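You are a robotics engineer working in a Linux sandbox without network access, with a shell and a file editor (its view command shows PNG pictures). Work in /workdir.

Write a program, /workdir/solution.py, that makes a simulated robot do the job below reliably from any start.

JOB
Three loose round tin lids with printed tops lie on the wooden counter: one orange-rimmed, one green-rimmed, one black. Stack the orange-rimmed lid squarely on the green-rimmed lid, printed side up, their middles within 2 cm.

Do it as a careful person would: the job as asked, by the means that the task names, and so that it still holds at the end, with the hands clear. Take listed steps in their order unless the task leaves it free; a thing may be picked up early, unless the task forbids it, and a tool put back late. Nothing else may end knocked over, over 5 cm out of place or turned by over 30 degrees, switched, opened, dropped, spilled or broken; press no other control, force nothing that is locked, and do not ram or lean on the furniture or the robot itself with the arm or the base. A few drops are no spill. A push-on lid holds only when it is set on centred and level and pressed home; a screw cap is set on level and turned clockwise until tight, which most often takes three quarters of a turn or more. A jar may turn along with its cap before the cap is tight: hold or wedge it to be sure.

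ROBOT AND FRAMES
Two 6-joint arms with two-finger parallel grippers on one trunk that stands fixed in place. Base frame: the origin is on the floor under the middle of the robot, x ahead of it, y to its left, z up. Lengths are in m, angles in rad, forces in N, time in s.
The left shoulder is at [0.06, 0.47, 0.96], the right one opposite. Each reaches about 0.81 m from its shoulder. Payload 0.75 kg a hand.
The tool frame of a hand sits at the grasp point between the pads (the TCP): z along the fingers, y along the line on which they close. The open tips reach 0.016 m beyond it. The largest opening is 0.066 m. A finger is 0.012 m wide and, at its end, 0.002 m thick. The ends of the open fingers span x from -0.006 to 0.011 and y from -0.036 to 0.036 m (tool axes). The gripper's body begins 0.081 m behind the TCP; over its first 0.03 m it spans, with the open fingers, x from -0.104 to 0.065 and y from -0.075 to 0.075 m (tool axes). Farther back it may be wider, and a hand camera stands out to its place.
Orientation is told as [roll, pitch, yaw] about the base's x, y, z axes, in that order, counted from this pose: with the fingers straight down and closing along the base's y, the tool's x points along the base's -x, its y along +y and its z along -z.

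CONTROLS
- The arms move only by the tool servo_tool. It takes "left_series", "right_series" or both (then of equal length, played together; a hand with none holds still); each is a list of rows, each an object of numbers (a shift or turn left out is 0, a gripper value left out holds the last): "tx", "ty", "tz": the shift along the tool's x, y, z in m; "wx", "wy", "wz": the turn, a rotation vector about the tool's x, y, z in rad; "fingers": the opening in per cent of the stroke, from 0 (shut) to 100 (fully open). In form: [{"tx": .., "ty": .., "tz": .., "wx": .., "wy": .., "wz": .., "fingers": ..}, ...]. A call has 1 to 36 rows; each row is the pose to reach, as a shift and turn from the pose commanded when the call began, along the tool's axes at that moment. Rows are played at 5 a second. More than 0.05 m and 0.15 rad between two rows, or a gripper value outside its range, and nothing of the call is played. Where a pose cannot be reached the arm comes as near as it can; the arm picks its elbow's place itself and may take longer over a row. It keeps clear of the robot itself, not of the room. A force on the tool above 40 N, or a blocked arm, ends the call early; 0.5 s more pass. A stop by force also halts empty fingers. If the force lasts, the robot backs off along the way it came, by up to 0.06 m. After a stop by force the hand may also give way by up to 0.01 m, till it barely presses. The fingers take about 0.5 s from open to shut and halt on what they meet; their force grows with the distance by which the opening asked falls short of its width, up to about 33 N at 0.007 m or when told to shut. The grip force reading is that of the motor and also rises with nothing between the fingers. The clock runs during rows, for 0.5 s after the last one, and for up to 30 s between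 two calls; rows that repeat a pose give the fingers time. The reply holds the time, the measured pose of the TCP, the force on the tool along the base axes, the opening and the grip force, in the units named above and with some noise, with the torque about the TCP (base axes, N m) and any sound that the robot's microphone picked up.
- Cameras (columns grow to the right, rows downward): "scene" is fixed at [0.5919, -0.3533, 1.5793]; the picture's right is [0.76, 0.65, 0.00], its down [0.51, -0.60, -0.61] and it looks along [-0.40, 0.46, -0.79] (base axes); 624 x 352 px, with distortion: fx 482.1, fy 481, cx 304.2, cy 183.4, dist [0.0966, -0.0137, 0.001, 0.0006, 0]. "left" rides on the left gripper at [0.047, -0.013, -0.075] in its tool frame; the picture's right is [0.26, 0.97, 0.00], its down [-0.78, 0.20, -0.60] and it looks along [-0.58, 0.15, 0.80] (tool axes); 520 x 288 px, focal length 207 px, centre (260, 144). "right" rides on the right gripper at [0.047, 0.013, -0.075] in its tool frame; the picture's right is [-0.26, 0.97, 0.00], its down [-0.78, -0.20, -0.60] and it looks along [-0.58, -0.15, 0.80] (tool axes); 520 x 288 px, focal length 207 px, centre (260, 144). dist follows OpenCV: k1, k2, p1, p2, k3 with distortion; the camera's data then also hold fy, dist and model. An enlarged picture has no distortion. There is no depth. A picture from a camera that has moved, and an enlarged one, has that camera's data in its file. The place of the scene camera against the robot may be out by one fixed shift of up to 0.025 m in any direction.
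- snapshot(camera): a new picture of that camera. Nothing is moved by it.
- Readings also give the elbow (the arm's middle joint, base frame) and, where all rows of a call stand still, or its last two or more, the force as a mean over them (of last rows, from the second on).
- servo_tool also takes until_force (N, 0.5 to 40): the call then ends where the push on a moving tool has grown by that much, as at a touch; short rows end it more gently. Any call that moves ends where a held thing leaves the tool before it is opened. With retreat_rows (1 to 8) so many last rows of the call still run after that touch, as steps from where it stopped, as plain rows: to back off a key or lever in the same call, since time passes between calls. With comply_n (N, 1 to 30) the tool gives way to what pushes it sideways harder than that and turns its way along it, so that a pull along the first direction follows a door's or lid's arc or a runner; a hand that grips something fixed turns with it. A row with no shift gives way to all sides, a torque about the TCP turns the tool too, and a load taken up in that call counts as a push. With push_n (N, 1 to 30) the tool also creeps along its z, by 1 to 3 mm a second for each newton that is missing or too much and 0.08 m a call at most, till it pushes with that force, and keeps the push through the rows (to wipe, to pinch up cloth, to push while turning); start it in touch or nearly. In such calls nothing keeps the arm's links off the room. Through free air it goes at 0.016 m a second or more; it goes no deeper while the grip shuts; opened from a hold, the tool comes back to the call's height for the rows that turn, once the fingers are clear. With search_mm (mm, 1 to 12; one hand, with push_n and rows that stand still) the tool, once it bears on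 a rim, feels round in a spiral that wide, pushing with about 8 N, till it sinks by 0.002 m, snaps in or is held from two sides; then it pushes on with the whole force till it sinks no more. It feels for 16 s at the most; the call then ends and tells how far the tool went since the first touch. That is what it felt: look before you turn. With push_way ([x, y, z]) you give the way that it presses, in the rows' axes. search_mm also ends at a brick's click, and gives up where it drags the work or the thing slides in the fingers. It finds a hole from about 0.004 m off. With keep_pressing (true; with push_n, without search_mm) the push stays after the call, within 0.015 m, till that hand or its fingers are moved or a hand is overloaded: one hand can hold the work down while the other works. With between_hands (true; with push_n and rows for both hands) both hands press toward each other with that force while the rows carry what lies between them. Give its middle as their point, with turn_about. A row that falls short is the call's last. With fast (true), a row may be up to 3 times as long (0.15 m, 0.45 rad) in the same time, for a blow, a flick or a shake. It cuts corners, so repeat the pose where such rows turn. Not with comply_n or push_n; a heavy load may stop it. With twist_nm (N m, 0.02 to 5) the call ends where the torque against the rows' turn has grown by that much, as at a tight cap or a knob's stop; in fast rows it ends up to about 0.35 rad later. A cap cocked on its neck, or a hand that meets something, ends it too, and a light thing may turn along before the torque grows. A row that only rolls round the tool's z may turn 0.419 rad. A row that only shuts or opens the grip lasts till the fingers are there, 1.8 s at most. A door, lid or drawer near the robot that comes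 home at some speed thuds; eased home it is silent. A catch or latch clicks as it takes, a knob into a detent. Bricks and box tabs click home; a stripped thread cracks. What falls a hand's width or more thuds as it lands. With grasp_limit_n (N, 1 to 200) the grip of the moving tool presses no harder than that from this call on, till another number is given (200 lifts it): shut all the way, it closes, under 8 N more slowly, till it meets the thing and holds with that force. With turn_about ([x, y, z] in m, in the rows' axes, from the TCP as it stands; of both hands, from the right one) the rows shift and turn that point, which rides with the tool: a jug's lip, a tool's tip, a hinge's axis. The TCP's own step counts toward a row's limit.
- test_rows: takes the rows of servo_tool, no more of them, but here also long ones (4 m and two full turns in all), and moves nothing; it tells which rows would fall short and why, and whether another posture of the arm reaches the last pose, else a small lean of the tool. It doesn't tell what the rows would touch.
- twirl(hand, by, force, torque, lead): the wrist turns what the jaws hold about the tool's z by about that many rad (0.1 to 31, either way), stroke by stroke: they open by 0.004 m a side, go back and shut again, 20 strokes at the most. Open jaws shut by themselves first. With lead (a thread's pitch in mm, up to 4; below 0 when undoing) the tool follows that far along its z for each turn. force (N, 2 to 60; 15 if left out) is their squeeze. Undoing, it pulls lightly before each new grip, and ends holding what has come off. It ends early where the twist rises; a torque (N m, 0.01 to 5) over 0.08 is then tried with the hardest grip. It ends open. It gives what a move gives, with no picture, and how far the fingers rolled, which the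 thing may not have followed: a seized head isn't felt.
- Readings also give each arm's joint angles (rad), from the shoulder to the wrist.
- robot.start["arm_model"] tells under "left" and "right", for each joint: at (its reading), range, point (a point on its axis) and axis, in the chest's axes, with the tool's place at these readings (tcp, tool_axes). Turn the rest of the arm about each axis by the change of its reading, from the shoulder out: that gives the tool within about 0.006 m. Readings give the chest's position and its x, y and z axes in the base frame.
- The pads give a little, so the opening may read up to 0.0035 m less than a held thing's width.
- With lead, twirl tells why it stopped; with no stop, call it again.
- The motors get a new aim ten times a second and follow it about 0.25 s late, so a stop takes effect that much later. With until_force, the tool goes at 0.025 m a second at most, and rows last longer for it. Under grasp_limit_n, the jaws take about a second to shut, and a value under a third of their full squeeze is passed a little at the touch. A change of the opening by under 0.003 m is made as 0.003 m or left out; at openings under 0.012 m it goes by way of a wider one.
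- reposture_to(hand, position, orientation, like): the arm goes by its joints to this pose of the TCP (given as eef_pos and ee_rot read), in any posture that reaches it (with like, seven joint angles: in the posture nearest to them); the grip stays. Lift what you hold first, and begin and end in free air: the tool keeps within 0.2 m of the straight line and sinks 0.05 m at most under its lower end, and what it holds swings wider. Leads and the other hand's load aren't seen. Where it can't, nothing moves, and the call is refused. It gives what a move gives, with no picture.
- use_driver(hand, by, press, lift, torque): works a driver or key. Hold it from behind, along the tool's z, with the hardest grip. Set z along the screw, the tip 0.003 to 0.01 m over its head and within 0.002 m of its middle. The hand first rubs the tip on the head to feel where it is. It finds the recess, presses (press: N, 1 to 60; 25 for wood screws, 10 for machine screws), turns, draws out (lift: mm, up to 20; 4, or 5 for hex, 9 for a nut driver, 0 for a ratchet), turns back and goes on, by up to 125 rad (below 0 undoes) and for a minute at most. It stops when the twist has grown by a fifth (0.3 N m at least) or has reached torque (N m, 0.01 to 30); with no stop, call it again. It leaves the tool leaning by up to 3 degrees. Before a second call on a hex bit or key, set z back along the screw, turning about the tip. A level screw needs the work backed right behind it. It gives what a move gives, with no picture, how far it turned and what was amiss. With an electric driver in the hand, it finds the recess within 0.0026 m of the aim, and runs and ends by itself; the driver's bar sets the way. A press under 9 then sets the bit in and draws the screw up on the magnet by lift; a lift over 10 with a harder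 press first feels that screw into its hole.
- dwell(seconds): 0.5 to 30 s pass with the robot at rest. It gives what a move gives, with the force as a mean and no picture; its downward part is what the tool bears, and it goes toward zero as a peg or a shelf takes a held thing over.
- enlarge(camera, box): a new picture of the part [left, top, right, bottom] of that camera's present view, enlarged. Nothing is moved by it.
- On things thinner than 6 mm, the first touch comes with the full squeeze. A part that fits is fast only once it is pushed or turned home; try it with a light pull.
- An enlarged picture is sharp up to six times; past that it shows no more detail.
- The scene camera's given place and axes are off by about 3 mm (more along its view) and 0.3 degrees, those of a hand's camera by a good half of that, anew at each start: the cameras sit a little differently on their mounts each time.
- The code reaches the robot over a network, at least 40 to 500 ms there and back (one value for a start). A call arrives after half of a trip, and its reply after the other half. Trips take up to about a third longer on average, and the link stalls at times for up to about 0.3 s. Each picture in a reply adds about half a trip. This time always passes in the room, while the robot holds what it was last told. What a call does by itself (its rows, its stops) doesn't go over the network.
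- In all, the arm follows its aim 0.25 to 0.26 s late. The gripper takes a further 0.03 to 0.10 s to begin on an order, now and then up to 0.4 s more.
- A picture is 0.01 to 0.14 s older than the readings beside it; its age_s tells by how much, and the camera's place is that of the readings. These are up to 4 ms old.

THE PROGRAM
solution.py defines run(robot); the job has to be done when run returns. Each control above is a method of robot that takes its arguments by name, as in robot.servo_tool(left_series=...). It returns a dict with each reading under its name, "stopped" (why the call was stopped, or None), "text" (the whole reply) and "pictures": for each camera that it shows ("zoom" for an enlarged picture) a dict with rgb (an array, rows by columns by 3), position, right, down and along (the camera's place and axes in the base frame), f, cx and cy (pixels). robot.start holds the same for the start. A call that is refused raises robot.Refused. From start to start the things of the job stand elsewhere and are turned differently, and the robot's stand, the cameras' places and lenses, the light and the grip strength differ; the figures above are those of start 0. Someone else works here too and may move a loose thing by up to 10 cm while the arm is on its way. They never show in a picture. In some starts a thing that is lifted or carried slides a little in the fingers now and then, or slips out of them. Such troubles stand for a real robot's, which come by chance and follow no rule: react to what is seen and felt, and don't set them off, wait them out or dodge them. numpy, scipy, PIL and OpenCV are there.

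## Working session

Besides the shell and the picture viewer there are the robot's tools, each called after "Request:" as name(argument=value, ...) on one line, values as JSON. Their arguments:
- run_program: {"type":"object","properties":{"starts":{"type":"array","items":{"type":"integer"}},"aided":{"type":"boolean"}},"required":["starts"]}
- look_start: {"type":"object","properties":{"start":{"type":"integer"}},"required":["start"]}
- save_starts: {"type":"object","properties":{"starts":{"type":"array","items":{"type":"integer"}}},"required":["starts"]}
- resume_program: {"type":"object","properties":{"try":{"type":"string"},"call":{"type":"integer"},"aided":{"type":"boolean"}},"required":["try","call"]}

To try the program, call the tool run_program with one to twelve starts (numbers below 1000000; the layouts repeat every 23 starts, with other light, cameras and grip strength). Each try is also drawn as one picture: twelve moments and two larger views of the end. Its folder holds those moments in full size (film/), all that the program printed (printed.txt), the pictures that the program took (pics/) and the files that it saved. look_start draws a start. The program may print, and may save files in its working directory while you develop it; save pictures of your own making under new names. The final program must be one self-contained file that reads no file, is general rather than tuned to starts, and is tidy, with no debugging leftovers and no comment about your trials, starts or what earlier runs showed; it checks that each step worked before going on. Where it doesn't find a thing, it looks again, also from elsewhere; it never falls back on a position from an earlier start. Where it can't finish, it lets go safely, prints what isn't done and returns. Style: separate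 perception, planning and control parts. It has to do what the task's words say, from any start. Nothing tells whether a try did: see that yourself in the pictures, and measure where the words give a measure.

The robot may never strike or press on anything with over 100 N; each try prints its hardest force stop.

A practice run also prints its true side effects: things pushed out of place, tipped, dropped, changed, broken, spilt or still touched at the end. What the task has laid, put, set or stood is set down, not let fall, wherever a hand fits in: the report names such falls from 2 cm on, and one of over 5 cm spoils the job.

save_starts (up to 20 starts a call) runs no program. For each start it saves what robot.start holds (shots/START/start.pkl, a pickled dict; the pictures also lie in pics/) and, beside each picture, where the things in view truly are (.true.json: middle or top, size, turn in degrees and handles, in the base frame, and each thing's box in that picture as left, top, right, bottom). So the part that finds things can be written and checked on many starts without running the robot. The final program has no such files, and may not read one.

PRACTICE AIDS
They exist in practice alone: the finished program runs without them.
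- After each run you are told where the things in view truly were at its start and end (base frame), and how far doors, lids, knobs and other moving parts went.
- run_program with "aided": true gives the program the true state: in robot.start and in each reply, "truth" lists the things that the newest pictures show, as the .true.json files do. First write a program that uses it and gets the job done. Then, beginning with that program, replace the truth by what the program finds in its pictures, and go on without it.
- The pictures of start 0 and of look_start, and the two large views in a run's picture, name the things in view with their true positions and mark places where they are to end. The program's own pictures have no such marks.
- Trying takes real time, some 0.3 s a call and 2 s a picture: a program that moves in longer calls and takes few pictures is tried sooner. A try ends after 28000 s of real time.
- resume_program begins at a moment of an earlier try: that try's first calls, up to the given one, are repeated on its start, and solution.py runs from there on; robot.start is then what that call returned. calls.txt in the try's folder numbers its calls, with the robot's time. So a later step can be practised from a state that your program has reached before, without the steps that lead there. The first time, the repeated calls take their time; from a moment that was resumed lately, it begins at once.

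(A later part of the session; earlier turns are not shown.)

Request:
run_program(starts=[1000,1001,1002,1003,1004,1005,1006,1007,1008,1009,1010,1011])

```text
start 1000: the program ran to its end; ended at 57 s after 37 calls; force stops 0; side effects: none; picture: runs/017_start1000/film.png
truly, at the start (base frame, m): tin lid middle [0.47, -0.07, 0.904], turned 0.0 degrees; tin lid middle [0.4, -0.15, 0.904], turned 0.0 degrees; tin lid middle [0.55, -0.19, 0.904], turned 0.0 degrees; heart sticker pack middle [0.49, -0.415, 0.909], turned 90.0 degrees; customer tray middle [0.49, -0.43, 0.91], turned 0.0 degrees; fish sticker pack middle [0.49, -0.515, 0.909], turned 90.0 degrees; squishy toy middle [0.7, -0.041, 0.926]
truly, at the end (base frame, m): tin lid middle [0.4, -0.15, 0.913], turned -1.0 degrees; tin lid middle [0.4, -0.15, 0.904], turned 0.0 degrees; tin lid middle [0.55, -0.19, 0.904], turned 0.0 degrees; heart sticker pack middle [0.49, -0.415, 0.909], turned 90.0 degrees; customer tray middle [0.49, -0.43, 0.91], turned 0.0 degrees; fish sticker pack middle [0.49, -0.515, 0.909], turned 90.0 degrees; card reader power switch middle [0.72, -0.26, 0.95], turned to 70.0 degrees (shut 0.0, open 70.0); card reader middle [0.72, -0.21, 0.917], turned 0.0 degrees; squishy toy middle [0.7, -0.041, 0.926]
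truly, parts that move: card reader power switch turns from 0 (shut) to 70 (open) degrees: 70 at the start, 70 to 70 on the way, 70 at the end; rolls drawer slides from 0 (shut) to 475 (open) mm: 0 at the start, 0 to 0 on the way, 0 at the end
Done: the orange lid lies squarely on the green one.

start 1001: the program ran to its end; ended at 60 s after 39 calls; force stops 0; side effects: none; picture: runs/017_start1001/film.png
truly, at the start (base frame, m): tin lid middle [0.47, -0.061, 0.904], turned 0.0 degrees; tin lid middle [0.4, -0.141, 0.904], turned 0.0 degrees; heart sticker pack middle [0.49, -0.415, 0.909], turned 90.0 degrees; tin lid middle [0.55, -0.181, 0.904], turned 0.0 degrees; customer tray middle [0.49, -0.43, 0.91], turned 0.0 degrees; fish sticker pack middle [0.49, -0.515, 0.909], turned 90.0 degrees; card reader power switch middle [0.72, -0.26, 0.95], turned to 70.0 degrees (shut 0.0, open 70.0); card reader middle [0.72, -0.21, 0.917], turned 0.0 degrees; rolls drawer middle [0.594, -0.393, 0.735], slid to 0.0 (shut 0.0, open 0.475); squishy toy middle [0.7, -0.041, 0.926]
truly, at the end (base frame, m): tin lid middle [0.4, -0.141, 0.913], turned -1.0 degrees; tin lid middle [0.4, -0.141, 0.904], turned 0.0 degrees; tin lid middle [0.55, -0.181, 0.904], turned 0.0 degrees; customer tray middle [0.49, -0.43, 0.91], turned 0.0 degrees; card reader middle [0.72, -0.21, 0.917], turned 0.0 degrees; squishy toy middle [0.7, -0.041, 0.926]
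truly, parts that move: card reader power switch turns from 0 (shut) to 70 (open) degrees: 70 at the start, 70 to 70 on the way, 70 at the end; rolls drawer slides from 0 (shut) to 475 (open) mm: 0 at the start, 0 to 0 on the way, 0 at the end
Done: the orange lid lies squarely on the green one.

start 1002: the program ran to its end; ended at 52 s after 37 calls; force stops 0; side effects: none; picture: runs/017_start1002/film.png
truly, at the start (base frame, m): tin lid middle [0.573, 0.07, 0.904], turned 0.0 degrees; tin lid middle [0.503, -0.01, 0.904], turned 0.0 degrees; heart sticker pack middle [0.54, -0.315, 0.909], turned 90.0 degrees; tin lid middle [0.653, -0.05, 0.904], turned 0.0 degrees; customer tray middle [0.54, -0.33, 0.91], turned 0.0 degrees
truly, at the end (base frame, m): tin lid middle [0.504, -0.01, 0.913], turned -9.0 degrees; tin lid middle [0.504, -0.01, 0.904], turned 0.0 degrees; tin lid middle [0.653, -0.05, 0.904], turned 0.0 degrees; squishy toy middle [0.75, 0.059, 0.926]; fish sticker pack middle [0.54, -0.415, 0.909], turned 90.0 degrees; customer tray middle [0.54, -0.33, 0.91], turned 0.0 degrees; heart sticker pack middle [0.54, -0.315, 0.909], turned 90.0 degrees; card reader middle [0.77, -0.11, 0.917], turned 0.0 degrees; card reader power switch middle [0.77, -0.16, 0.95], turned to 70.0 degrees (shut 0.0, open 70.0)
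truly, parts that move: card reader power switch turns from 0 (shut) to 70 (open) degrees: 70 at the start, 70 to 70 on the way, 70 at the end; rolls drawer slides from 0 (shut) to 475 (open) mm: 0 at the start, 0 to 0 on the way, 0 at the end
Done: the orange lid lies squarely on the green one.

start 1003: the program ran to its end; ended at 53 s after 37 calls; force stops 0; side effects: none; picture: runs/017_start1003/film.png
truly, at the start (base frame, m): tin lid middle [0.57, -0.103, 0.904], turned 0.0 degrees; tin lid middle [0.5, -0.183, 0.904], turned 0.0 degrees; heart sticker pack middle [0.59, -0.415, 0.909], turned 90.0 degrees; customer tray middle [0.59, -0.43, 0.91], turned 0.0 degrees; tin lid middle [0.65, -0.223, 0.904], turned 0.0 degrees; fish sticker pack middle [0.59, -0.515, 0.909], turned 90.0 degrees
truly, at the end (base frame, m): tin lid middle [0.5, -0.181, 0.913], turned 8.0 degrees; tin lid middle [0.5, -0.184, 0.904], turned 0.0 degrees; tin lid middle [0.65, -0.223, 0.904], turned 0.0 degrees; heart sticker pack middle [0.59, -0.415, 0.909], turned 90.0 degrees; customer tray middle [0.59, -0.43, 0.91], turned 0.0 degrees; fish sticker pack middle [0.59, -0.515, 0.909], turned 90.0 degrees; card reader power switch middle [0.82, -0.26, 0.95], turned to 70.0 degrees (shut 0.0, open 70.0); card reader middle [0.82, -0.21, 0.917], turned 0.0 degrees; squishy toy middle [0.8, -0.041, 0.926]
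truly, parts that move: card reader power switch turns from 0 (shut) to 70 (open) degrees: 70 at the start, 70 to 70 on the way, 70 at the end; rolls drawer slides from 0 (shut) to 475 (open) mm: 0 at the start, 0 to 0 on the way, 0 at the end
Done: the orange lid lies squarely on the green one.

start 1004: the program ran to its end; ended at 69 s after 38 calls; force stops 0; side effects: none; picture: runs/017_start1004/film.png
truly, at the start (base frame, m): tin lid middle [0.52, -0.073, 0.904], turned 0.0 degrees; tin lid middle [0.45, -0.153, 0.904], turned 0.0 degrees; heart sticker pack middle [0.54, -0.415, 0.909], turned 90.0 degrees; customer tray middle [0.54, -0.43, 0.91], turned 0.0 degrees; tin lid middle [0.6, -0.193, 0.904], turned 0.0 degrees; fish sticker pack middle [0.54, -0.515, 0.909], turned 90.0 degrees
truly, at the end (base frame, m): tin lid middle [0.45, -0.153, 0.913], turned -2.0 degrees; tin lid middle [0.45, -0.153, 0.904], turned 0.0 degrees; tin lid middle [0.6, -0.193, 0.904], turned 0.0 degrees; heart sticker pack middle [0.54, -0.415, 0.909], turned 90.0 degrees; customer tray middle [0.54, -0.43, 0.91], turned 0.0 degrees; fish sticker pack middle [0.54, -0.515, 0.909], turned 90.0 degrees; card reader power switch middle [0.77, -0.26, 0.95], turned to 70.0 degrees (shut 0.0, open 70.0); card reader middle [0.77, -0.21, 0.917], turned 0.0 degrees; squishy toy middle [0.75, -0.041, 0.926]
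truly, parts that move: card reader power switch turns from 0 (shut) to 70 (open) degrees: 70 at the start, 70 to 70 on the way, 70 at the end; rolls drawer slides from 0 (shut) to 475 (open) mm: 0 at the start, 0 to 0 on the way, 0 at the end
Done: the orange lid lies squarely on the green one.

start 1005: the program ran to its end; ended at 53 s after 38 calls; force stops 0; side effects: none; picture: runs/017_start1005/film.png
truly, at the start (base frame, m): tin lid middle [0.47, -0.057, 0.904], turned 0.0 degrees; tin lid middle [0.4, -0.137, 0.904], turned 0.0 degrees; heart sticker pack middle [0.49, -0.365, 0.909], turned 90.0 degrees; customer tray middle [0.49, -0.38, 0.91], turned 0.0 degrees; tin lid middle [0.55, -0.177, 0.904], turned 0.0 degrees; fish sticker pack middle [0.49, -0.465, 0.909], turned 90.0 degrees; card reader power switch middle [0.72, -0.21, 0.95], turned to 70.0 degrees (shut 0.0, open 70.0); card reader middle [0.72, -0.16, 0.917], turned 0.0 degrees; rolls drawer middle [0.594, -0.343, 0.735], slid to 0.0 (shut 0.0, open 0.475); squishy toy middle [0.7, 0.009, 0.926]
truly, at the end (base frame, m): tin lid middle [0.401, -0.136, 0.913], turned -1.0 degrees; tin lid middle [0.4, -0.137, 0.904], turned 0.0 degrees; tin lid middle [0.55, -0.177, 0.904], turned 0.0 degrees; heart sticker pack middle [0.49, -0.365, 0.909], turned 90.0 degrees; customer tray middle [0.49, -0.38, 0.91], turned 0.0 degrees; card reader power switch middle [0.72, -0.21, 0.95], turned to 70.0 degrees (shut 0.0, open 70.0); card reader middle [0.72, -0.16, 0.917], turned 0.0 degrees; squishy toy middle [0.7, 0.009, 0.926]
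truly, parts that move: card reader power switch turns from 0 (shut) to 70 (open) degrees: 70 at the start, 70 to 70 on the way, 70 at the end; rolls drawer slides from 0 (shut) to 475 (open) mm: 0 at the start, 0 to 0 on the way, 0 at the end
Done: the orange lid lies squarely on the green one.

start 1006: the program ran to its end; ended at 54 s after 38 calls; force stops 0; side effects: none; picture: runs/017_start1006/film.png
truly, at the start (base frame, m): tin lid middle [0.52, -0.046, 0.904], turned 0.0 degrees; tin lid middle [0.45, -0.126, 0.904], turned 0.0 degrees; tin lid middle [0.6, -0.166, 0.904], turned 0.0 degrees; heart sticker pack middle [0.54, -0.365, 0.909], turned 90.0 degrees; customer tray middle [0.54, -0.38, 0.91], turned 0.0 degrees; fish sticker pack middle [0.54, -0.465, 0.909], turned 90.0 degrees
truly, at the end (base frame, m): tin lid middle [0.451, -0.125, 0.913], turned 3.0 degrees; tin lid middle [0.451, -0.126, 0.904], turned 0.0 degrees; tin lid middle [0.6, -0.166, 0.904], turned 0.0 degrees; heart sticker pack middle [0.54, -0.365, 0.909], turned 90.0 degrees; customer tray middle [0.54, -0.38, 0.91], turned 0.0 degrees; fish sticker pack middle [0.54, -0.465, 0.909], turned 90.0 degrees; card reader power switch middle [0.77, -0.21, 0.95], turned to 70.0 degrees (shut 0.0, open 70.0); card reader middle [0.77, -0.16, 0.917], turned 0.0 degrees; squishy toy middle [0.75, 0.009, 0.926]
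truly, parts that move: card reader power switch turns from 0 (shut) to 70 (open) degrees: 70 at the start, 70 to 70 on the way, 70 at the end; rolls drawer slides from 0 (shut) to 475 (open) mm: 0 at the start, 0 to 0 on the way, 0 at the end
Done: the orange lid lies squarely on the green one.

start 1007: the program ran to its end; ended at 59 s after 38 calls; force stops 0; side effects: none; picture: runs/017_start1007/film.png
truly, at the start (base frame, m): tin lid middle [0.52, -0.043, 0.904], turned 0.0 degrees; tin lid middle [0.45, -0.123, 0.904], turned 0.0 degrees; heart sticker pack middle [0.54, -0.365, 0.909], turned 90.0 degrees; tin lid middle [0.6, -0.163, 0.904], turned 0.0 degrees; customer tray middle [0.54, -0.38, 0.91], turned 0.0 degrees; fish sticker pack middle [0.54, -0.465, 0.909], turned 90.0 degrees; card reader power switch middle [0.77, -0.21, 0.95], turned to 70.0 degrees (shut 0.0, open 70.0); card reader middle [0.77, -0.16, 0.917], turned 0.0 degrees; rolls drawer middle [0.644, -0.343, 0.735], slid to 0.0 (shut 0.0, open 0.475)
truly, at the end (base frame, m): tin lid middle [0.449, -0.123, 0.913], turned -1.0 degrees; tin lid middle [0.45, -0.123, 0.904], turned 0.0 degrees; tin lid middle [0.6, -0.163, 0.904], turned 0.0 degrees; heart sticker pack middle [0.54, -0.365, 0.909], turned 90.0 degrees; customer tray middle [0.54, -0.38, 0.91], turned 0.0 degrees; fish sticker pack middle [0.54, -0.465, 0.909], turned 90.0 degrees; card reader power switch middle [0.77, -0.21, 0.95], turned to 70.0 degrees (shut 0.0, open 70.0); card reader middle [0.77, -0.16, 0.917], turned 0.0 degrees; squishy toy middle [0.75, 0.009, 0.926]
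truly, parts that move: card reader power switch turns from 0 (shut) to 70 (open) degrees: 70 at the start, 70 to 70 on the way, 70 at the end; rolls drawer slides from 0 (shut) to 475 (open) mm: 0 at the start, 0 to 0 on the way, 0 at the end
Done: the orange lid lies squarely on the green one.

start 1008: the program ran to its end; ended at 49 s after 37 calls; force stops 0; side effects: none; picture: runs/017_start1008/film.png
truly, at the start (base frame, m): tin lid middle [0.476, 0.009, 0.904], turned 45.0 degrees; tin lid middle [0.483, -0.097, 0.904], turned 45.0 degrees; squishy toy middle [0.594, 0.113, 0.926]; tin lid middle [0.617, -0.019, 0.904], turned 45.0 degrees
truly, at the end (base frame, m): tin lid middle [0.484, -0.097, 0.913], turned 37.0 degrees; tin lid middle [0.483, -0.097, 0.904], turned 45.0 degrees; tin lid middle [0.617, -0.019, 0.904], turned 45.0 degrees; squishy toy middle [0.594, 0.113, 0.926]; heart sticker pack middle [0.711, -0.301, 0.909], turned 135.0 degrees; customer tray middle [0.721, -0.311, 0.91], turned 45.0 degrees; card reader middle [0.728, 0.007, 0.917], turned 45.0 degrees; card reader power switch middle [0.764, -0.028, 0.95], turned to 70.0 degrees (shut 0.0, open 70.0); fish sticker pack middle [0.781, -0.371, 0.909], turned 135.0 degrees; quarter coin middle [0.684, 0.179, 0.905], turned -1.0 degrees
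truly, parts that move: card reader power switch turns from 0 (shut) to 70 (open) degrees: 70 at the start, 70 to 70 on the way, 70 at the end
Done: the orange lid lies squarely on the green one.

start 1009: the program ran to its end; ended at 48 s after 36 calls; force stops 0; side effects: none; picture: runs/017_start1009/film.png
truly, at the start (base frame, m): tin lid middle [0.52, 0.025, 0.904], turned 0.0 degrees; tin lid middle [0.45, -0.055, 0.904], turned 0.0 degrees; heart sticker pack middle [0.54, -0.315, 0.909], turned 90.0 degrees; tin lid middle [0.6, -0.095, 0.904], turned 0.0 degrees; customer tray middle [0.54, -0.33, 0.91], turned 0.0 degrees; fish sticker pack middle [0.54, -0.415, 0.909], turned 90.0 degrees
truly, at the end (base frame, m): tin lid middle [0.45, -0.056, 0.913], turned -10.0 degrees; tin lid middle [0.45, -0.055, 0.904], turned 0.0 degrees; tin lid middle [0.6, -0.095, 0.904], turned 0.0 degrees; fish sticker pack middle [0.54, -0.415, 0.909], turned 90.0 degrees; customer tray middle [0.54, -0.33, 0.91], turned 0.0 degrees; heart sticker pack middle [0.54, -0.315, 0.909], turned 90.0 degrees; squishy toy middle [0.75, 0.059, 0.926]; card reader middle [0.77, -0.11, 0.917], turned 0.0 degrees; card reader power switch middle [0.77, -0.16, 0.95], turned to 70.0 degrees (shut 0.0, open 70.0)
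truly, parts that move: card reader power switch turns from 0 (shut) to 70 (open) degrees: 70 at the start, 70 to 70 on the way, 70 at the end; rolls drawer slides from 0 (shut) to 475 (open) mm: 0 at the start, 0 to 0 on the way, 0 at the end
Done: the orange lid lies squarely on the green one.

start 1010: the program ran to its end; ended at 56 s after 40 calls; force stops 0; side effects: none; picture: runs/017_start1010/film.png
truly, at the start (base frame, m): tin lid middle [0.52, -0.109, 0.904], turned 0.0 degrees; tin lid middle [0.45, -0.189, 0.904], turned 0.0 degrees; heart sticker pack middle [0.54, -0.415, 0.909], turned 90.0 degrees; customer tray middle [0.54, -0.43, 0.91], turned 0.0 degrees; tin lid middle [0.6, -0.229, 0.904], turned 0.0 degrees; fish sticker pack middle [0.54, -0.515, 0.909], turned 90.0 degrees
truly, at the end (base frame, m): tin lid middle [0.449, -0.188, 0.913], turned -2.0 degrees; tin lid middle [0.45, -0.189, 0.904], turned 0.0 degrees; tin lid middle [0.6, -0.229, 0.904], turned 0.0 degrees; heart sticker pack middle [0.54, -0.415, 0.909], turned 90.0 degrees; customer tray middle [0.54, -0.43, 0.91], turned 0.0 degrees; fish sticker pack middle [0.54, -0.515, 0.909], turned 90.0 degrees; card reader power switch middle [0.77, -0.26, 0.95], turned to 70.0 degrees (shut 0.0, open 70.0); card reader middle [0.77, -0.21, 0.917], turned 0.0 degrees; squishy toy middle [0.75, -0.041, 0.926]
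truly, parts that move: card reader power switch turns from 0 (shut) to 70 (open) degrees: 70 at the start, 70 to 70 on the way, 70 at the end; rolls drawer slides from 0 (shut) to 475 (open) mm: 0 at the start, 0 to 0 on the way, 0 at the end
Done: the orange lid lies squarely on the green one.

start 1011: the program ran to its end; ended at 60 s after 36 calls; force stops 0; side effects: none; picture: runs/017_start1011/film.png
truly, at the start (base frame, m): tin lid middle [0.47, -0.061, 0.904], turned 0.0 degrees; tin lid middle [0.4, -0.141, 0.904], turned 0.0 degrees; tin lid middle [0.55, -0.181, 0.904], turned 0.0 degrees; heart sticker pack middle [0.49, -0.365, 0.909], turned 90.0 degrees; customer tray middle [0.49, -0.38, 0.91], turned 0.0 degrees; fish sticker pack middle [0.49, -0.465, 0.909], turned 90.0 degrees; squishy toy middle [0.7, 0.009, 0.926]
truly, at the end (base frame, m): tin lid middle [0.4, -0.141, 0.913], turned -1.0 degrees; tin lid middle [0.4, -0.141, 0.904], turned 0.0 degrees; tin lid middle [0.55, -0.181, 0.904], turned 0.0 degrees; heart sticker pack middle [0.49, -0.365, 0.909], turned 90.0 degrees; customer tray middle [0.49, -0.38, 0.91], turned 0.0 degrees; fish sticker pack middle [0.49, -0.465, 0.909], turned 90.0 degrees; card reader middle [0.72, -0.16, 0.917], turned 0.0 degrees; squishy toy middle [0.7, 0.009, 0.926]
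truly, parts that move: card reader power switch turns from 0 (shut) to 70 (open) degrees: 70 at the start, 70 to 70 on the way, 70 at the end; rolls drawer slides from 0 (shut) to 475 (open) mm: 0 at the start, 0 to 0 on the way, 0 at the end
Done: the orange lid lies squarely on the green one.
```

Request:
run_program(starts=[1012,1013,1014,1015,1016,1017,1018,1019,1020,1021,1022,1023])

```text
start 1012: the program ran to its end; ended at 60 s after 36 calls; force stops 0; side effects: none; picture: runs/018_start1012/film.png
truly, at the start (base frame, m): tin lid middle [0.47, -0.029, 0.904], turned 0.0 degrees; tin lid middle [0.4, -0.109, 0.904], turned 0.0 degrees; tin lid middle [0.55, -0.149, 0.904], turned 0.0 degrees; heart sticker pack middle [0.49, -0.365, 0.909], turned 90.0 degrees; customer tray middle [0.49, -0.38, 0.91], turned 0.0 degrees; fish sticker pack middle [0.49, -0.465, 0.909], turned 90.0 degrees; card reader power switch middle [0.72, -0.21, 0.95], turned to 70.0 degrees (shut 0.0, open 70.0); card reader middle [0.72, -0.16, 0.917], turned 0.0 degrees; squishy toy middle [0.7, 0.009, 0.926]
truly, at the end (base frame, m): tin lid middle [0.401, -0.108, 0.913], turned -1.0 degrees; tin lid middle [0.4, -0.109, 0.904], turned 0.0 degrees; tin lid middle [0.55, -0.149, 0.904], turned 0.0 degrees; heart sticker pack middle [0.49, -0.365, 0.909], turned 90.0 degrees; customer tray middle [0.49, -0.38, 0.91], turned 0.0 degrees; card reader power switch middle [0.72, -0.21, 0.95], turned to 70.0 degrees (shut 0.0, open 70.0); card reader middle [0.72, -0.16, 0.917], turned 0.0 degrees; squishy toy middle [0.7, 0.009, 0.926]
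truly, parts that move: card reader power switch turns from 0 (shut) to 70 (open) degrees: 70 at the start, 70 to 70 on the way, 70 at the end; rolls drawer slides from 0 (shut) to 475 (open) mm: 0 at the start, 0 to 0 on the way, 0 at the end
Done: the orange lid lies squarely on the green one.

start 1013: the program ran to its end; ended at 57 s after 52 calls; force stops 0; side effects: none; picture: runs/018_start1013/film.png
truly, at the start (base frame, m): tin lid middle [0.52, 0.033, 0.904], turned 0.0 degrees; tin lid middle [0.45, -0.047, 0.904], turned 0.0 degrees; heart sticker pack middle [0.54, -0.315, 0.909], turned 90.0 degrees; customer tray middle [0.54, -0.33, 0.91], turned 0.0 degrees; tin lid middle [0.6, -0.087, 0.904], turned 0.0 degrees; fish sticker pack middle [0.54, -0.415, 0.909], turned 90.0 degrees
truly, at the end (base frame, m): tin lid middle [0.448, -0.045, 0.913], turned -27.0 degrees; tin lid middle [0.45, -0.047, 0.904], turned -2.0 degrees; tin lid middle [0.6, -0.087, 0.904], turned 0.0 degrees; fish sticker pack middle [0.54, -0.415, 0.909], turned 90.0 degrees; customer tray middle [0.54, -0.33, 0.91], turned 0.0 degrees; heart sticker pack middle [0.54, -0.315, 0.909], turned 90.0 degrees; squishy toy middle [0.75, 0.059, 0.926]; card reader middle [0.77, -0.11, 0.917], turned 0.0 degrees; card reader power switch middle [0.77, -0.16, 0.95], turned to 70.0 degrees (shut 0.0, open 70.0)
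truly, parts that move: card reader power switch turns from 0 (shut) to 70 (open) degrees: 70 at the start, 70 to 70 on the way, 70 at the end; rolls drawer slides from 0 (shut) to 475 (open) mm: 0 at the start, 0 to 0 on the way, 0 at the end
Done: the orange lid lies squarely on the green one.

start 1014: the program ran to its end; ended at 47 s after 35 calls; force stops 0; side effects: none; picture: runs/018_start1014/film.png
truly, at the start (base frame, m): tin lid middle [0.52, -0.11, 0.904], turned 0.0 degrees; tin lid middle [0.45, -0.19, 0.904], turned 0.0 degrees; heart sticker pack middle [0.54, -0.415, 0.909], turned 90.0 degrees; customer tray middle [0.54, -0.43, 0.91], turned 0.0 degrees; tin lid middle [0.6, -0.23, 0.904], turned 0.0 degrees; fish sticker pack middle [0.54, -0.515, 0.909], turned 90.0 degrees
truly, at the end (base frame, m): tin lid middle [0.45, -0.19, 0.913], turned -2.0 degrees; tin lid middle [0.45, -0.19, 0.904], turned 0.0 degrees; tin lid middle [0.6, -0.23, 0.904], turned 0.0 degrees; heart sticker pack middle [0.54, -0.415, 0.909], turned 90.0 degrees; customer tray middle [0.54, -0.43, 0.91], turned 0.0 degrees; fish sticker pack middle [0.54, -0.515, 0.909], turned 90.0 degrees; card reader middle [0.77, -0.21, 0.917], turned 0.0 degrees; squishy toy middle [0.75, -0.041, 0.926]
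truly, parts that move: card reader power switch turns from 0 (shut) to 70 (open) degrees: 70 at the start, 70 to 70 on the way, 70 at the end; rolls drawer slides from 0 (shut) to 475 (open) mm: 0 at the start, 0 to 0 on the way, 0 at the end
Done: the orange lid lies squarely on the green one.

start 1015: the program ran to its end; ended at 49 s after 37 calls; force stops 0; side effects: none; picture: runs/018_start1015/film.png
truly, at the start (base frame, m): tin lid middle [0.52, -0.06, 0.904], turned 0.0 degrees; tin lid middle [0.45, -0.14, 0.904], turned 0.0 degrees; heart sticker pack middle [0.54, -0.365, 0.909], turned 90.0 degrees; customer tray middle [0.54, -0.38, 0.91], turned 0.0 degrees; tin lid middle [0.6, -0.18, 0.904], turned 0.0 degrees; fish sticker pack middle [0.54, -0.465, 0.909], turned 90.0 degrees
truly, at the end (base frame, m): tin lid middle [0.45, -0.14, 0.913], turned -1.0 degrees; tin lid middle [0.45, -0.14, 0.904], turned 0.0 degrees; tin lid middle [0.6, -0.18, 0.904], turned 0.0 degrees; heart sticker pack middle [0.54, -0.365, 0.909], turned 90.0 degrees; customer tray middle [0.54, -0.38, 0.91], turned 0.0 degrees; card reader power switch middle [0.77, -0.21, 0.95], turned to 70.0 degrees (shut 0.0, open 70.0); card reader middle [0.77, -0.16, 0.917], turned 0.0 degrees; squishy toy middle [0.75, 0.009, 0.926]
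truly, parts that move: card reader power switch turns from 0 (shut) to 70 (open) degrees: 70 at the start, 70 to 70 on the way, 70 at the end; rolls drawer slides from 0 (shut) to 475 (open) mm: 0 at the start, 0 to 0 on the way, 0 at the end
Done: the orange lid lies squarely on the green one.

start 1016: the program ran to its end; ended at 69 s after 42 calls; force stops 0; side effects: none; picture: runs/018_start1016/film.png
truly, at the start (base frame, m): tin lid middle [0.52, -0.051, 0.904], turned 0.0 degrees; tin lid middle [0.45, -0.131, 0.904], turned 0.0 degrees; heart sticker pack middle [0.54, -0.365, 0.909], turned 90.0 degrees; tin lid middle [0.6, -0.171, 0.904], turned 0.0 degrees; customer tray middle [0.54, -0.38, 0.91], turned 0.0 degrees; fish sticker pack middle [0.54, -0.465, 0.909], turned 90.0 degrees; card reader power switch middle [0.77, -0.21, 0.95], turned to 70.0 degrees (shut 0.0, open 70.0); card reader middle [0.77, -0.16, 0.917], turned 0.0 degrees
truly, at the end (base frame, m): tin lid middle [0.45, -0.13, 0.913], turned -1.0 degrees; tin lid middle [0.45, -0.131, 0.904], turned 0.0 degrees; tin lid middle [0.6, -0.171, 0.904], turned 0.0 degrees; heart sticker pack middle [0.54, -0.365, 0.909], turned 90.0 degrees; customer tray middle [0.54, -0.38, 0.91], turned 0.0 degrees; fish sticker pack middle [0.54, -0.465, 0.909], turned 90.0 degrees; card reader middle [0.77, -0.16, 0.917], turned 0.0 degrees; squishy toy middle [0.75, 0.009, 0.926]
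truly, parts that move: card reader power switch turns from 0 (shut) to 70 (open) degrees: 70 at the start, 70 to 70 on the way, 70 at the end; rolls drawer slides from 0 (shut) to 475 (open) mm: 0 at the start, 0 to 0 on the way, 0 at the end
Done: the orange lid lies squarely on the green one.

start 1017: the program ran to its end; ended at 64 s after 38 calls; force stops 0; side effects: none; picture: runs/018_start1017/film.png
truly, at the start (base frame, m): tin lid middle [0.53, 0.02, 0.904], turned 0.0 degrees; tin lid middle [0.46, -0.06, 0.904], turned 0.0 degrees; heart sticker pack middle [0.49, -0.365, 0.909], turned 90.0 degrees; customer tray middle [0.49, -0.38, 0.91], turned 0.0 degrees; tin lid middle [0.61, -0.1, 0.904], turned 0.0 degrees; fish sticker pack middle [0.49, -0.465, 0.909], turned 90.0 degrees; card reader power switch middle [0.72, -0.21, 0.95], turned to 70.0 degrees (shut 0.0, open 70.0); card reader middle [0.72, -0.16, 0.917], turned 0.0 degrees; squishy toy middle [0.7, 0.009, 0.926]
truly, at the end (base frame, m): tin lid middle [0.46, -0.061, 0.913], turned -10.0 degrees; tin lid middle [0.46, -0.06, 0.904], turned 0.0 degrees; tin lid middle [0.61, -0.1, 0.904], turned 0.0 degrees; squishy toy middle [0.7, 0.009, 0.926]; heart sticker pack middle [0.49, -0.365, 0.909], turned 90.0 degrees; customer tray middle [0.49, -0.38, 0.91], turned 0.0 degrees; fish sticker pack middle [0.49, -0.465, 0.909], turned 90.0 degrees; card reader middle [0.72, -0.16, 0.917], turned 0.0 degrees; card reader power switch middle [0.72, -0.21, 0.95], turned to 70.0 degrees (shut 0.0, open 70.0)
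truly, parts that move: card reader power switch turns from 0 (shut) to 70 (open) degrees: 70 at the start, 70 to 70 on the way, 70 at the end; rolls drawer slides from 0 (shut) to 475 (open) mm: 0 at the start, 0 to 0 on the way, 0 at the end
Done: the orange lid lies squarely on the green one.

start 1018: the program ran to its end; ended at 59 s after 38 calls; force stops 0; side effects: none; picture: runs/018_start1018/film.png
truly, at the start (base frame, m): tin lid middle [0.57, 0.057, 0.904], turned 0.0 degrees; tin lid middle [0.5, -0.023, 0.904], turned 0.0 degrees; heart sticker pack middle [0.59, -0.365, 0.909], turned 90.0 degrees; tin lid middle [0.65, -0.063, 0.904], turned 0.0 degrees; customer tray middle [0.59, -0.38, 0.91], turned 0.0 degrees; fish sticker pack middle [0.59, -0.465, 0.909], turned 90.0 degrees
truly, at the end (base frame, m): tin lid middle [0.499, -0.024, 0.913], turned -10.0 degrees; tin lid middle [0.5, -0.023, 0.904], turned 0.0 degrees; tin lid middle [0.65, -0.063, 0.904], turned 0.0 degrees; squishy toy middle [0.8, 0.009, 0.926]; heart sticker pack middle [0.59, -0.365, 0.909], turned 90.0 degrees; customer tray middle [0.59, -0.38, 0.91], turned 0.0 degrees; fish sticker pack middle [0.59, -0.465, 0.909], turned 90.0 degrees; card reader middle [0.82, -0.16, 0.917], turned 0.0 degrees
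truly, parts that move: card reader power switch turns from 0 (shut) to 70 (open) degrees: 70 at the start, 70 to 70 on the way, 70 at the end; rolls drawer slides from 0 (shut) to 475 (open) mm: 0 at the start, 0 to 0 on the way, 0 at the end
Done: the orange lid lies squarely on the green one.

start 1019: the program ran to its end; ended at 113 s after 81 calls; force stops 0; side effects: none; picture: runs/018_start1019/film.png
truly, at the start (base frame, m): tin lid middle [0.52, -0.053, 0.904], turned 0.0 degrees; tin lid middle [0.45, -0.133, 0.904], turned 0.0 degrees; heart sticker pack middle [0.54, -0.365, 0.909], turned 90.0 degrees; customer tray middle [0.54, -0.38, 0.91], turned 0.0 degrees; fish sticker pack middle [0.54, -0.465, 0.909], turned 90.0 degrees; tin lid middle [0.6, -0.173, 0.904], turned 0.0 degrees; card reader power switch middle [0.77, -0.21, 0.95], turned to 70.0 degrees (shut 0.0, open 70.0)
truly, at the end (base frame, m): tin lid middle [0.449, -0.133, 0.913], turned -2.0 degrees; tin lid middle [0.45, -0.133, 0.904], turned 0.0 degrees; tin lid middle [0.6, -0.173, 0.904], turned 0.0 degrees; heart sticker pack middle [0.54, -0.365, 0.909], turned 90.0 degrees; customer tray middle [0.54, -0.38, 0.91], turned 0.0 degrees; card reader power switch middle [0.77, -0.21, 0.95], turned to 70.0 degrees (shut 0.0, open 70.0); card reader middle [0.77, -0.16, 0.917], turned 0.0 degrees; squishy toy middle [0.75, 0.009, 0.926]
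truly, parts that move: card reader power switch turns from 0 (shut) to 70 (open) degrees: 70 at the start, 70 to 70 on the way, 70 at the end; rolls drawer slides from 0 (shut) to 475 (open) mm: 0 at the start, 0 to 0 on the way, 0 at the end
Setback: the held lid can't be made out.
Done: the orange lid lies squarely on the green one.

start 1020: the program ran to its end; ended at 61 s after 38 calls; force stops 0; side effects: none; picture: runs/018_start1020/film.png
truly, at the start (base frame, m): tin lid middle [0.52, 0.099, 0.904], turned 0.0 degrees; tin lid middle [0.45, 0.019, 0.904], turned 0.0 degrees; tin lid middle [0.6, -0.021, 0.904], turned 0.0 degrees; heart sticker pack middle [0.54, -0.315, 0.909], turned 90.0 degrees; customer tray middle [0.54, -0.33, 0.91], turned 0.0 degrees; fish sticker pack middle [0.54, -0.415, 0.909], turned 90.0 degrees
truly, at the end (base frame, m): tin lid middle [0.449, 0.017, 0.913], turned -11.0 degrees; tin lid middle [0.45, 0.018, 0.904], turned 0.0 degrees; tin lid middle [0.6, -0.021, 0.904], turned 0.0 degrees; fish sticker pack middle [0.54, -0.415, 0.909], turned 90.0 degrees; customer tray middle [0.54, -0.33, 0.91], turned 0.0 degrees; heart sticker pack middle [0.54, -0.315, 0.909], turned 90.0 degrees; squishy toy middle [0.75, 0.059, 0.926]; card reader middle [0.77, -0.11, 0.917], turned 0.0 degrees
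truly, parts that move: card reader power switch turns from 0 (shut) to 70 (open) degrees: 70 at the start, 70 to 70 on the way, 70 at the end; rolls drawer slides from 0 (shut) to 475 (open) mm: 0 at the start, 0 to 0 on the way, 0 at the end
Done: the orange lid lies squarely on the green one.

start 1021: the program ran to its end; ended at 49 s after 36 calls; force stops 0; side effects: none; picture: runs/018_start1021/film.png
truly, at the start (base frame, m): tin lid middle [0.374, 0.291, 0.904], turned 45.0 degrees; tin lid middle [0.381, 0.185, 0.904], turned 45.0 degrees; squishy toy middle [0.488, 0.502, 0.926]; quarter coin middle [0.578, 0.568, 0.905], turned -1.0 degrees; tin lid middle [0.515, 0.262, 0.904], turned 45.0 degrees; card reader middle [0.622, 0.396, 0.917], turned 45.0 degrees; quarter coin middle [0.606, 0.596, 0.905], turned 74.0 degrees; coin dish middle [0.608, 0.594, 0.907], turned 45.0 degrees; card reader power switch middle [0.658, 0.361, 0.95], turned to 70.0 degrees (shut 0.0, open 70.0); quarter coin middle [0.639, 0.62, 0.905], turned 30.0 degrees
truly, at the end (base frame, m): tin lid middle [0.381, 0.184, 0.913], turned 21.0 degrees; tin lid middle [0.381, 0.185, 0.904], turned 45.0 degrees; tin lid middle [0.515, 0.262, 0.904], turned 45.0 degrees; squishy toy middle [0.488, 0.502, 0.926]; heart sticker pack middle [0.605, 0.088, 0.909], turned 135.0 degrees; card reader middle [0.622, 0.396, 0.917], turned 45.0 degrees; customer tray middle [0.615, 0.078, 0.91], turned 45.0 degrees; card reader power switch middle [0.658, 0.361, 0.95], turned to 70.0 degrees (shut 0.0, open 70.0); fish sticker pack middle [0.675, 0.018, 0.909], turned 135.0 degrees; rolls drawer middle [0.663, 0.177, 0.735], slid to 0.0 (shut 0.0, open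 0.475)
truly, parts that move: card reader power switch turns from 0 (shut) to 70 (open) degrees: 70 at the start, 70 to 70 on the way, 70 at the end; rolls drawer slides from 0 (shut) to 475 (open) mm: 0 at the start, 0 to 0 on the way, 0 at the end
Done: the orange lid lies squarely on the green one.

start 1022: the program ran to its end; ended at 52 s after 38 calls; force stops 0; side effects: none; picture: runs/018_start1022/film.png
truly, at the start (base frame, m): tin lid middle [0.52, -0.104, 0.904], turned 0.0 degrees; tin lid middle [0.45, -0.184, 0.904], turned 0.0 degrees; heart sticker pack middle [0.54, -0.415, 0.909], turned 90.0 degrees; customer tray middle [0.54, -0.43, 0.91], turned 0.0 degrees; tin lid middle [0.6, -0.224, 0.904], turned 0.0 degrees; fish sticker pack middle [0.54, -0.515, 0.909], turned 90.0 degrees
truly, at the end (base frame, m): tin lid middle [0.451, -0.184, 0.913], turned -1.0 degrees; tin lid middle [0.451, -0.184, 0.904], turned 0.0 degrees; tin lid middle [0.6, -0.224, 0.904], turned 0.0 degrees; heart sticker pack middle [0.54, -0.415, 0.909], turned 90.0 degrees; customer tray middle [0.54, -0.43, 0.91], turned 0.0 degrees; card reader middle [0.77, -0.21, 0.917], turned 0.0 degrees; squishy toy middle [0.75, -0.041, 0.926]
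truly, parts that move: card reader power switch turns from 0 (shut) to 70 (open) degrees: 70 at the start, 70 to 70 on the way, 70 at the end; rolls drawer slides from 0 (shut) to 475 (open) mm: 0 at the start, 0 to 0 on the way, 0 at the end
Done: the orange lid lies squarely on the green one.

start 1023: the program ran to its end; ended at 53 s after 37 calls; force stops 0; side effects: none; picture: runs/018_start1023/film.png
truly, at the start (base frame, m): tin lid middle [0.47, -0.07, 0.904], turned 0.0 degrees; tin lid middle [0.4, -0.15, 0.904], turned 0.0 degrees; heart sticker pack middle [0.49, -0.415, 0.909], turned 90.0 degrees; customer tray middle [0.49, -0.43, 0.91], turned 0.0 degrees; fish sticker pack middle [0.49, -0.515, 0.909], turned 90.0 degrees; tin lid middle [0.55, -0.19, 0.904], turned 0.0 degrees; card reader power switch middle [0.72, -0.26, 0.95], turned to 70.0 degrees (shut 0.0, open 70.0); card reader middle [0.72, -0.21, 0.917], turned 0.0 degrees; gift card middle [0.73, -0.45, 0.9], turned 8.0 degrees; squishy toy middle [0.7, -0.041, 0.926]
truly, at the end (base frame, m): tin lid middle [0.4, -0.15, 0.913], turned -1.0 degrees; tin lid middle [0.4, -0.15, 0.904], turned 0.0 degrees; tin lid middle [0.55, -0.19, 0.904], turned 0.0 degrees; heart sticker pack middle [0.49, -0.415, 0.909], turned 90.0 degrees; customer tray middle [0.49, -0.43, 0.91], turned 0.0 degrees; fish sticker pack middle [0.49, -0.515, 0.909], turned 90.0 degrees; card reader middle [0.72, -0.21, 0.917], turned 0.0 degrees; squishy toy middle [0.7, -0.041, 0.926]
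truly, parts that move: card reader power switch turns from 0 (shut) to 70 (open) degrees: 70 at the start, 70 to 70 on the way, 70 at the end
Done: the orange lid lies squarely on the green one.
```

View /workdir/runs/017_start1003/film.png

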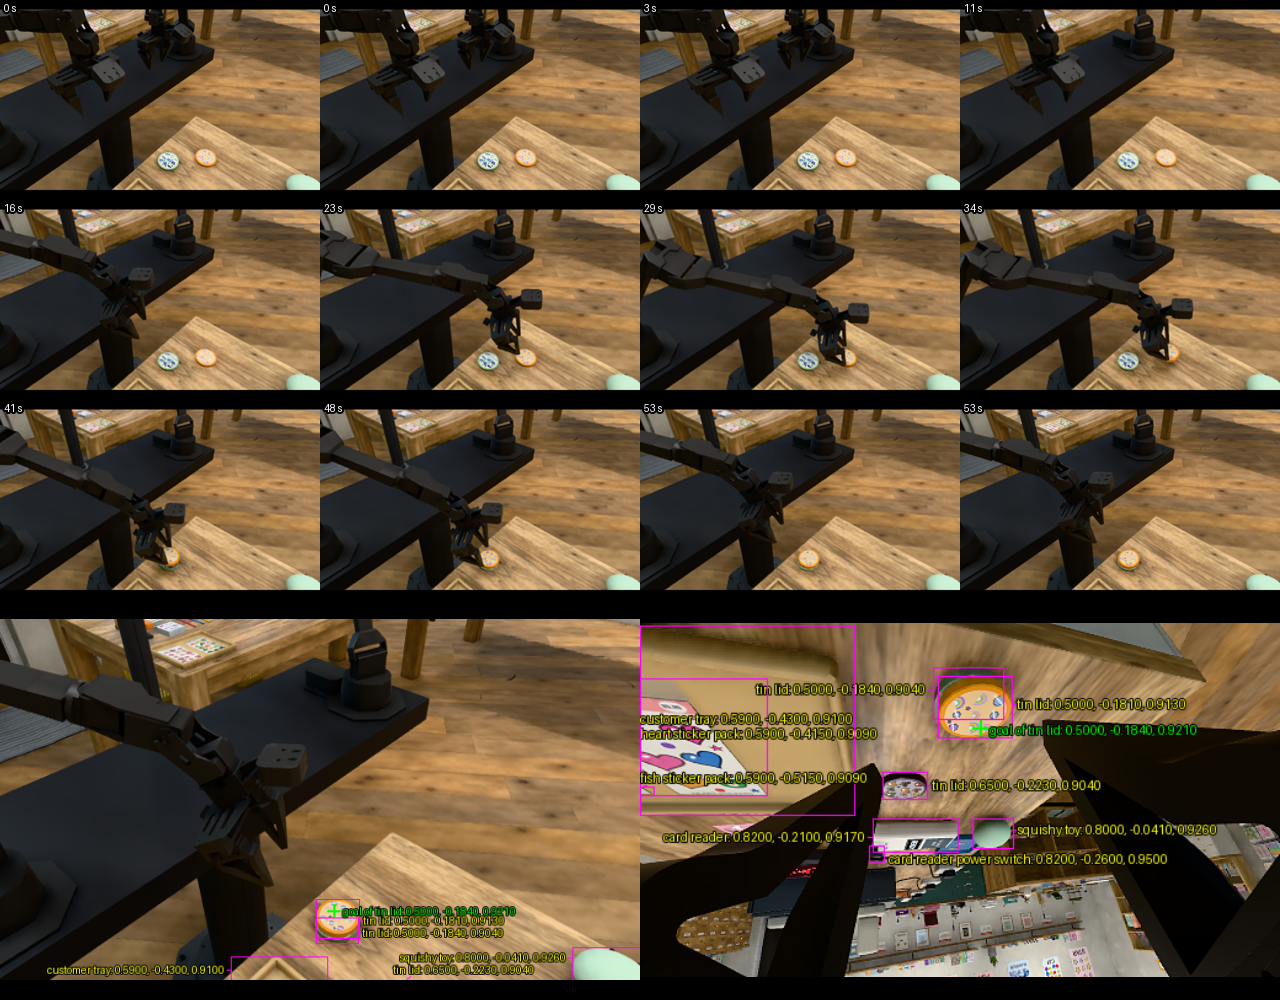

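```bash
cd /workdir && cut -c1-170 runs/018_start1019/calls.txt | sed -n 18,60p; ls runs/018_start1019 runs/018_start1019/pics | head -80 | tr '\n' ' '; echo; echo; cut -c1-150 runs/018_start1013/calls.txt | sed -n 20,55p
```

```text
18 23.8 s enlarge
19 24.4 s snapshot
20 25.8 s servo_tool
21 28.7 s servo_tool
22 28.8 s enlarge
23 32.7 s servo_tool
24 32.9 s enlarge
25 35.4 s servo_tool
26 35.5 s enlarge
27 38.0 s servo_tool
28 38.2 s enlarge
29 40.2 s servo_tool
30 41.9 s servo_tool
31 43.2 s servo_tool
32 43.4 s enlarge
33 44.0 s enlarge
34 45.7 s servo_tool
35 49.2 s servo_tool
36 51.1 s servo_tool
37 53.8 s servo_tool
38 55.1 s servo_tool
39 58.6 s servo_tool
40 61.0 s servo_tool
41 61.2 s enlarge
42 61.7 s snapshot
43 62.3 s enlarge
44 63.0 s enlarge
45 63.6 s enlarge
46 64.2 s enlarge
47 66.6 s servo_tool
48 66.8 s enlarge
49 67.5 s snapshot
50 68.0 s enlarge
51 68.5 s enlarge
52 70.3 s servo_tool
53 70.5 s enlarge
54 71.1 s snapshot
55 72.5 s servo_tool
56 75.4 s servo_tool
57 75.6 s enlarge
58 79.4 s servo_tool
59 79.5 s enlarge
60 81.9 s servo_tool
runs/018_start1019: calls.txt film film.png pics printed.txt solution.py  runs/018_start1019/pics: 000_left.json 000_left.png 000_right.json 000_right.png 000_scene.json 000_scene.png 001_scene.json 001_scene.png 002_zoom.json 002_zoom.png 003_zoom.json 003_zoom.png 004_scene.json 004_scene.png 005_zoom.json 005_zoom.png 009_right.json 009_right.png 010_zoom.json 010_zoom.png 011_right.json 011_right.png 013_zoom.json 013_zoom.png 014_zoom.json 014_zoom.png 015_zoom.json 015_zoom.png 016_zoom.json 016_zoom.png 018_zoom.json 018_zoom.png 021_zoom.json 021_zoom.png 022_right.json 022_right.png 026_zoom.json 026_zoom.png 028_zoom.json 028_zoom.png 031_zoom.json 031_zoom.png 033_zoom.json 033_zoom.png 038_zoom.json 038_zoom.png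 039_zoom.json 039_zoom.png 050_zoom.json 050_zoom.png 051_right.json 051_right.png 052_zoom.json 052_zoom.png 053_zoom.json 053_zoom.png 054_zoom.json 054_zoom.png 055_zoom.json 055_zoom.png 058_zoom.json 058_zoom.png 059_right.json 059_right.png 060_zoom.json 060_zoom.png 061_zoom.json 061_zoom.png 063_zoom.json 063_zoom.png 064_right.json 

20 25.1 s enlarge
21 27.0 s servo_tool
22 27.0 s enlarge
23 28.8 s servo_tool
24 30.4 s servo_tool
25 32.0 s servo_tool
26 32.1 s enlarge
27 35.9 s servo_tool
28 36.0 s enlarge
29 38.3 s servo_tool
30 38.3 s enlarge
31 40.4 s servo_tool
32 41.8 s servo_tool
33 44.4 s servo_tool
34 47.8 s servo_tool
35 48.9 s servo_tool
36 50.1 s servo_tool
37 50.1 s enlarge
38 50.2 s enlarge
39 50.7 s snapshot
40 51.1 s enlarge
41 51.6 s enlarge
42 52.0 s enlarge
43 52.4 s enlarge
44 53.9 s servo_tool
45 55.0 s servo_tool
46 55.1 s enlarge
47 55.2 s enlarge
48 55.5 s snapshot
49 55.9 s enlarge
50 56.2 s enlarge
51 56.7 s enlarge
52 57.1 s enlarge
```

```bash
cd /workdir && ls runs/018_start1013/pics/*.png | xargs -n1 basename | tr '\n' ' '; python3 - <<'E'
import cv2,numpy as np,glob
ims=[]
for n in ['031_zoom','033_zoom','038_zoom','039_zoom','050_zoom','051_right','052_zoom','058_zoom','061_zoom']:
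    im=cv2.resize(cv2.imread(f'runs/018_start1019/pics/{n}.png'),(520,288)); cv2.putText(im,'1019 '+n,(3,282),0,0.6,(0,255,255),2); ims.append(im)
F=sorted(glob.glob('runs/018_start1013/pics/*_zoom.png'))
for f in F[-15:-9]:
    im=cv2.resize(cv2.imread(f),(520,288)); cv2.putText(im,'1013 '+f[-12:-4],(3,282),0,0.6,(0,255,255),2); ims.append(im)
cv2.imwrite('/tmp/a.png',np.vstack([np.hstack(ims[k:k+3]) for k in range(0,15,3)]))
E
```

```text
000_left.png 000_right.png 000_scene.png 001_scene.png 002_zoom.png 003_zoom.png 004_scene.png 005_zoom.png 009_left.png 011_zoom.png 012_zoom.png 014_zoom.png 015_left.png 019_zoom.png 021_zoom.png 023_zoom.png 026_zoom.png 031_zoom.png 033_zoom.png 036_zoom.png 045_zoom.png 046_zoom.png 047_left.png 048_zoom.png 049_zoom.png 050_zoom.png 051_zoom.png 054_zoom.png 056_zoom.png 057_left.png 058_zoom.png 059_zoom.png 060_zoom.png 061_zoom.png 
```

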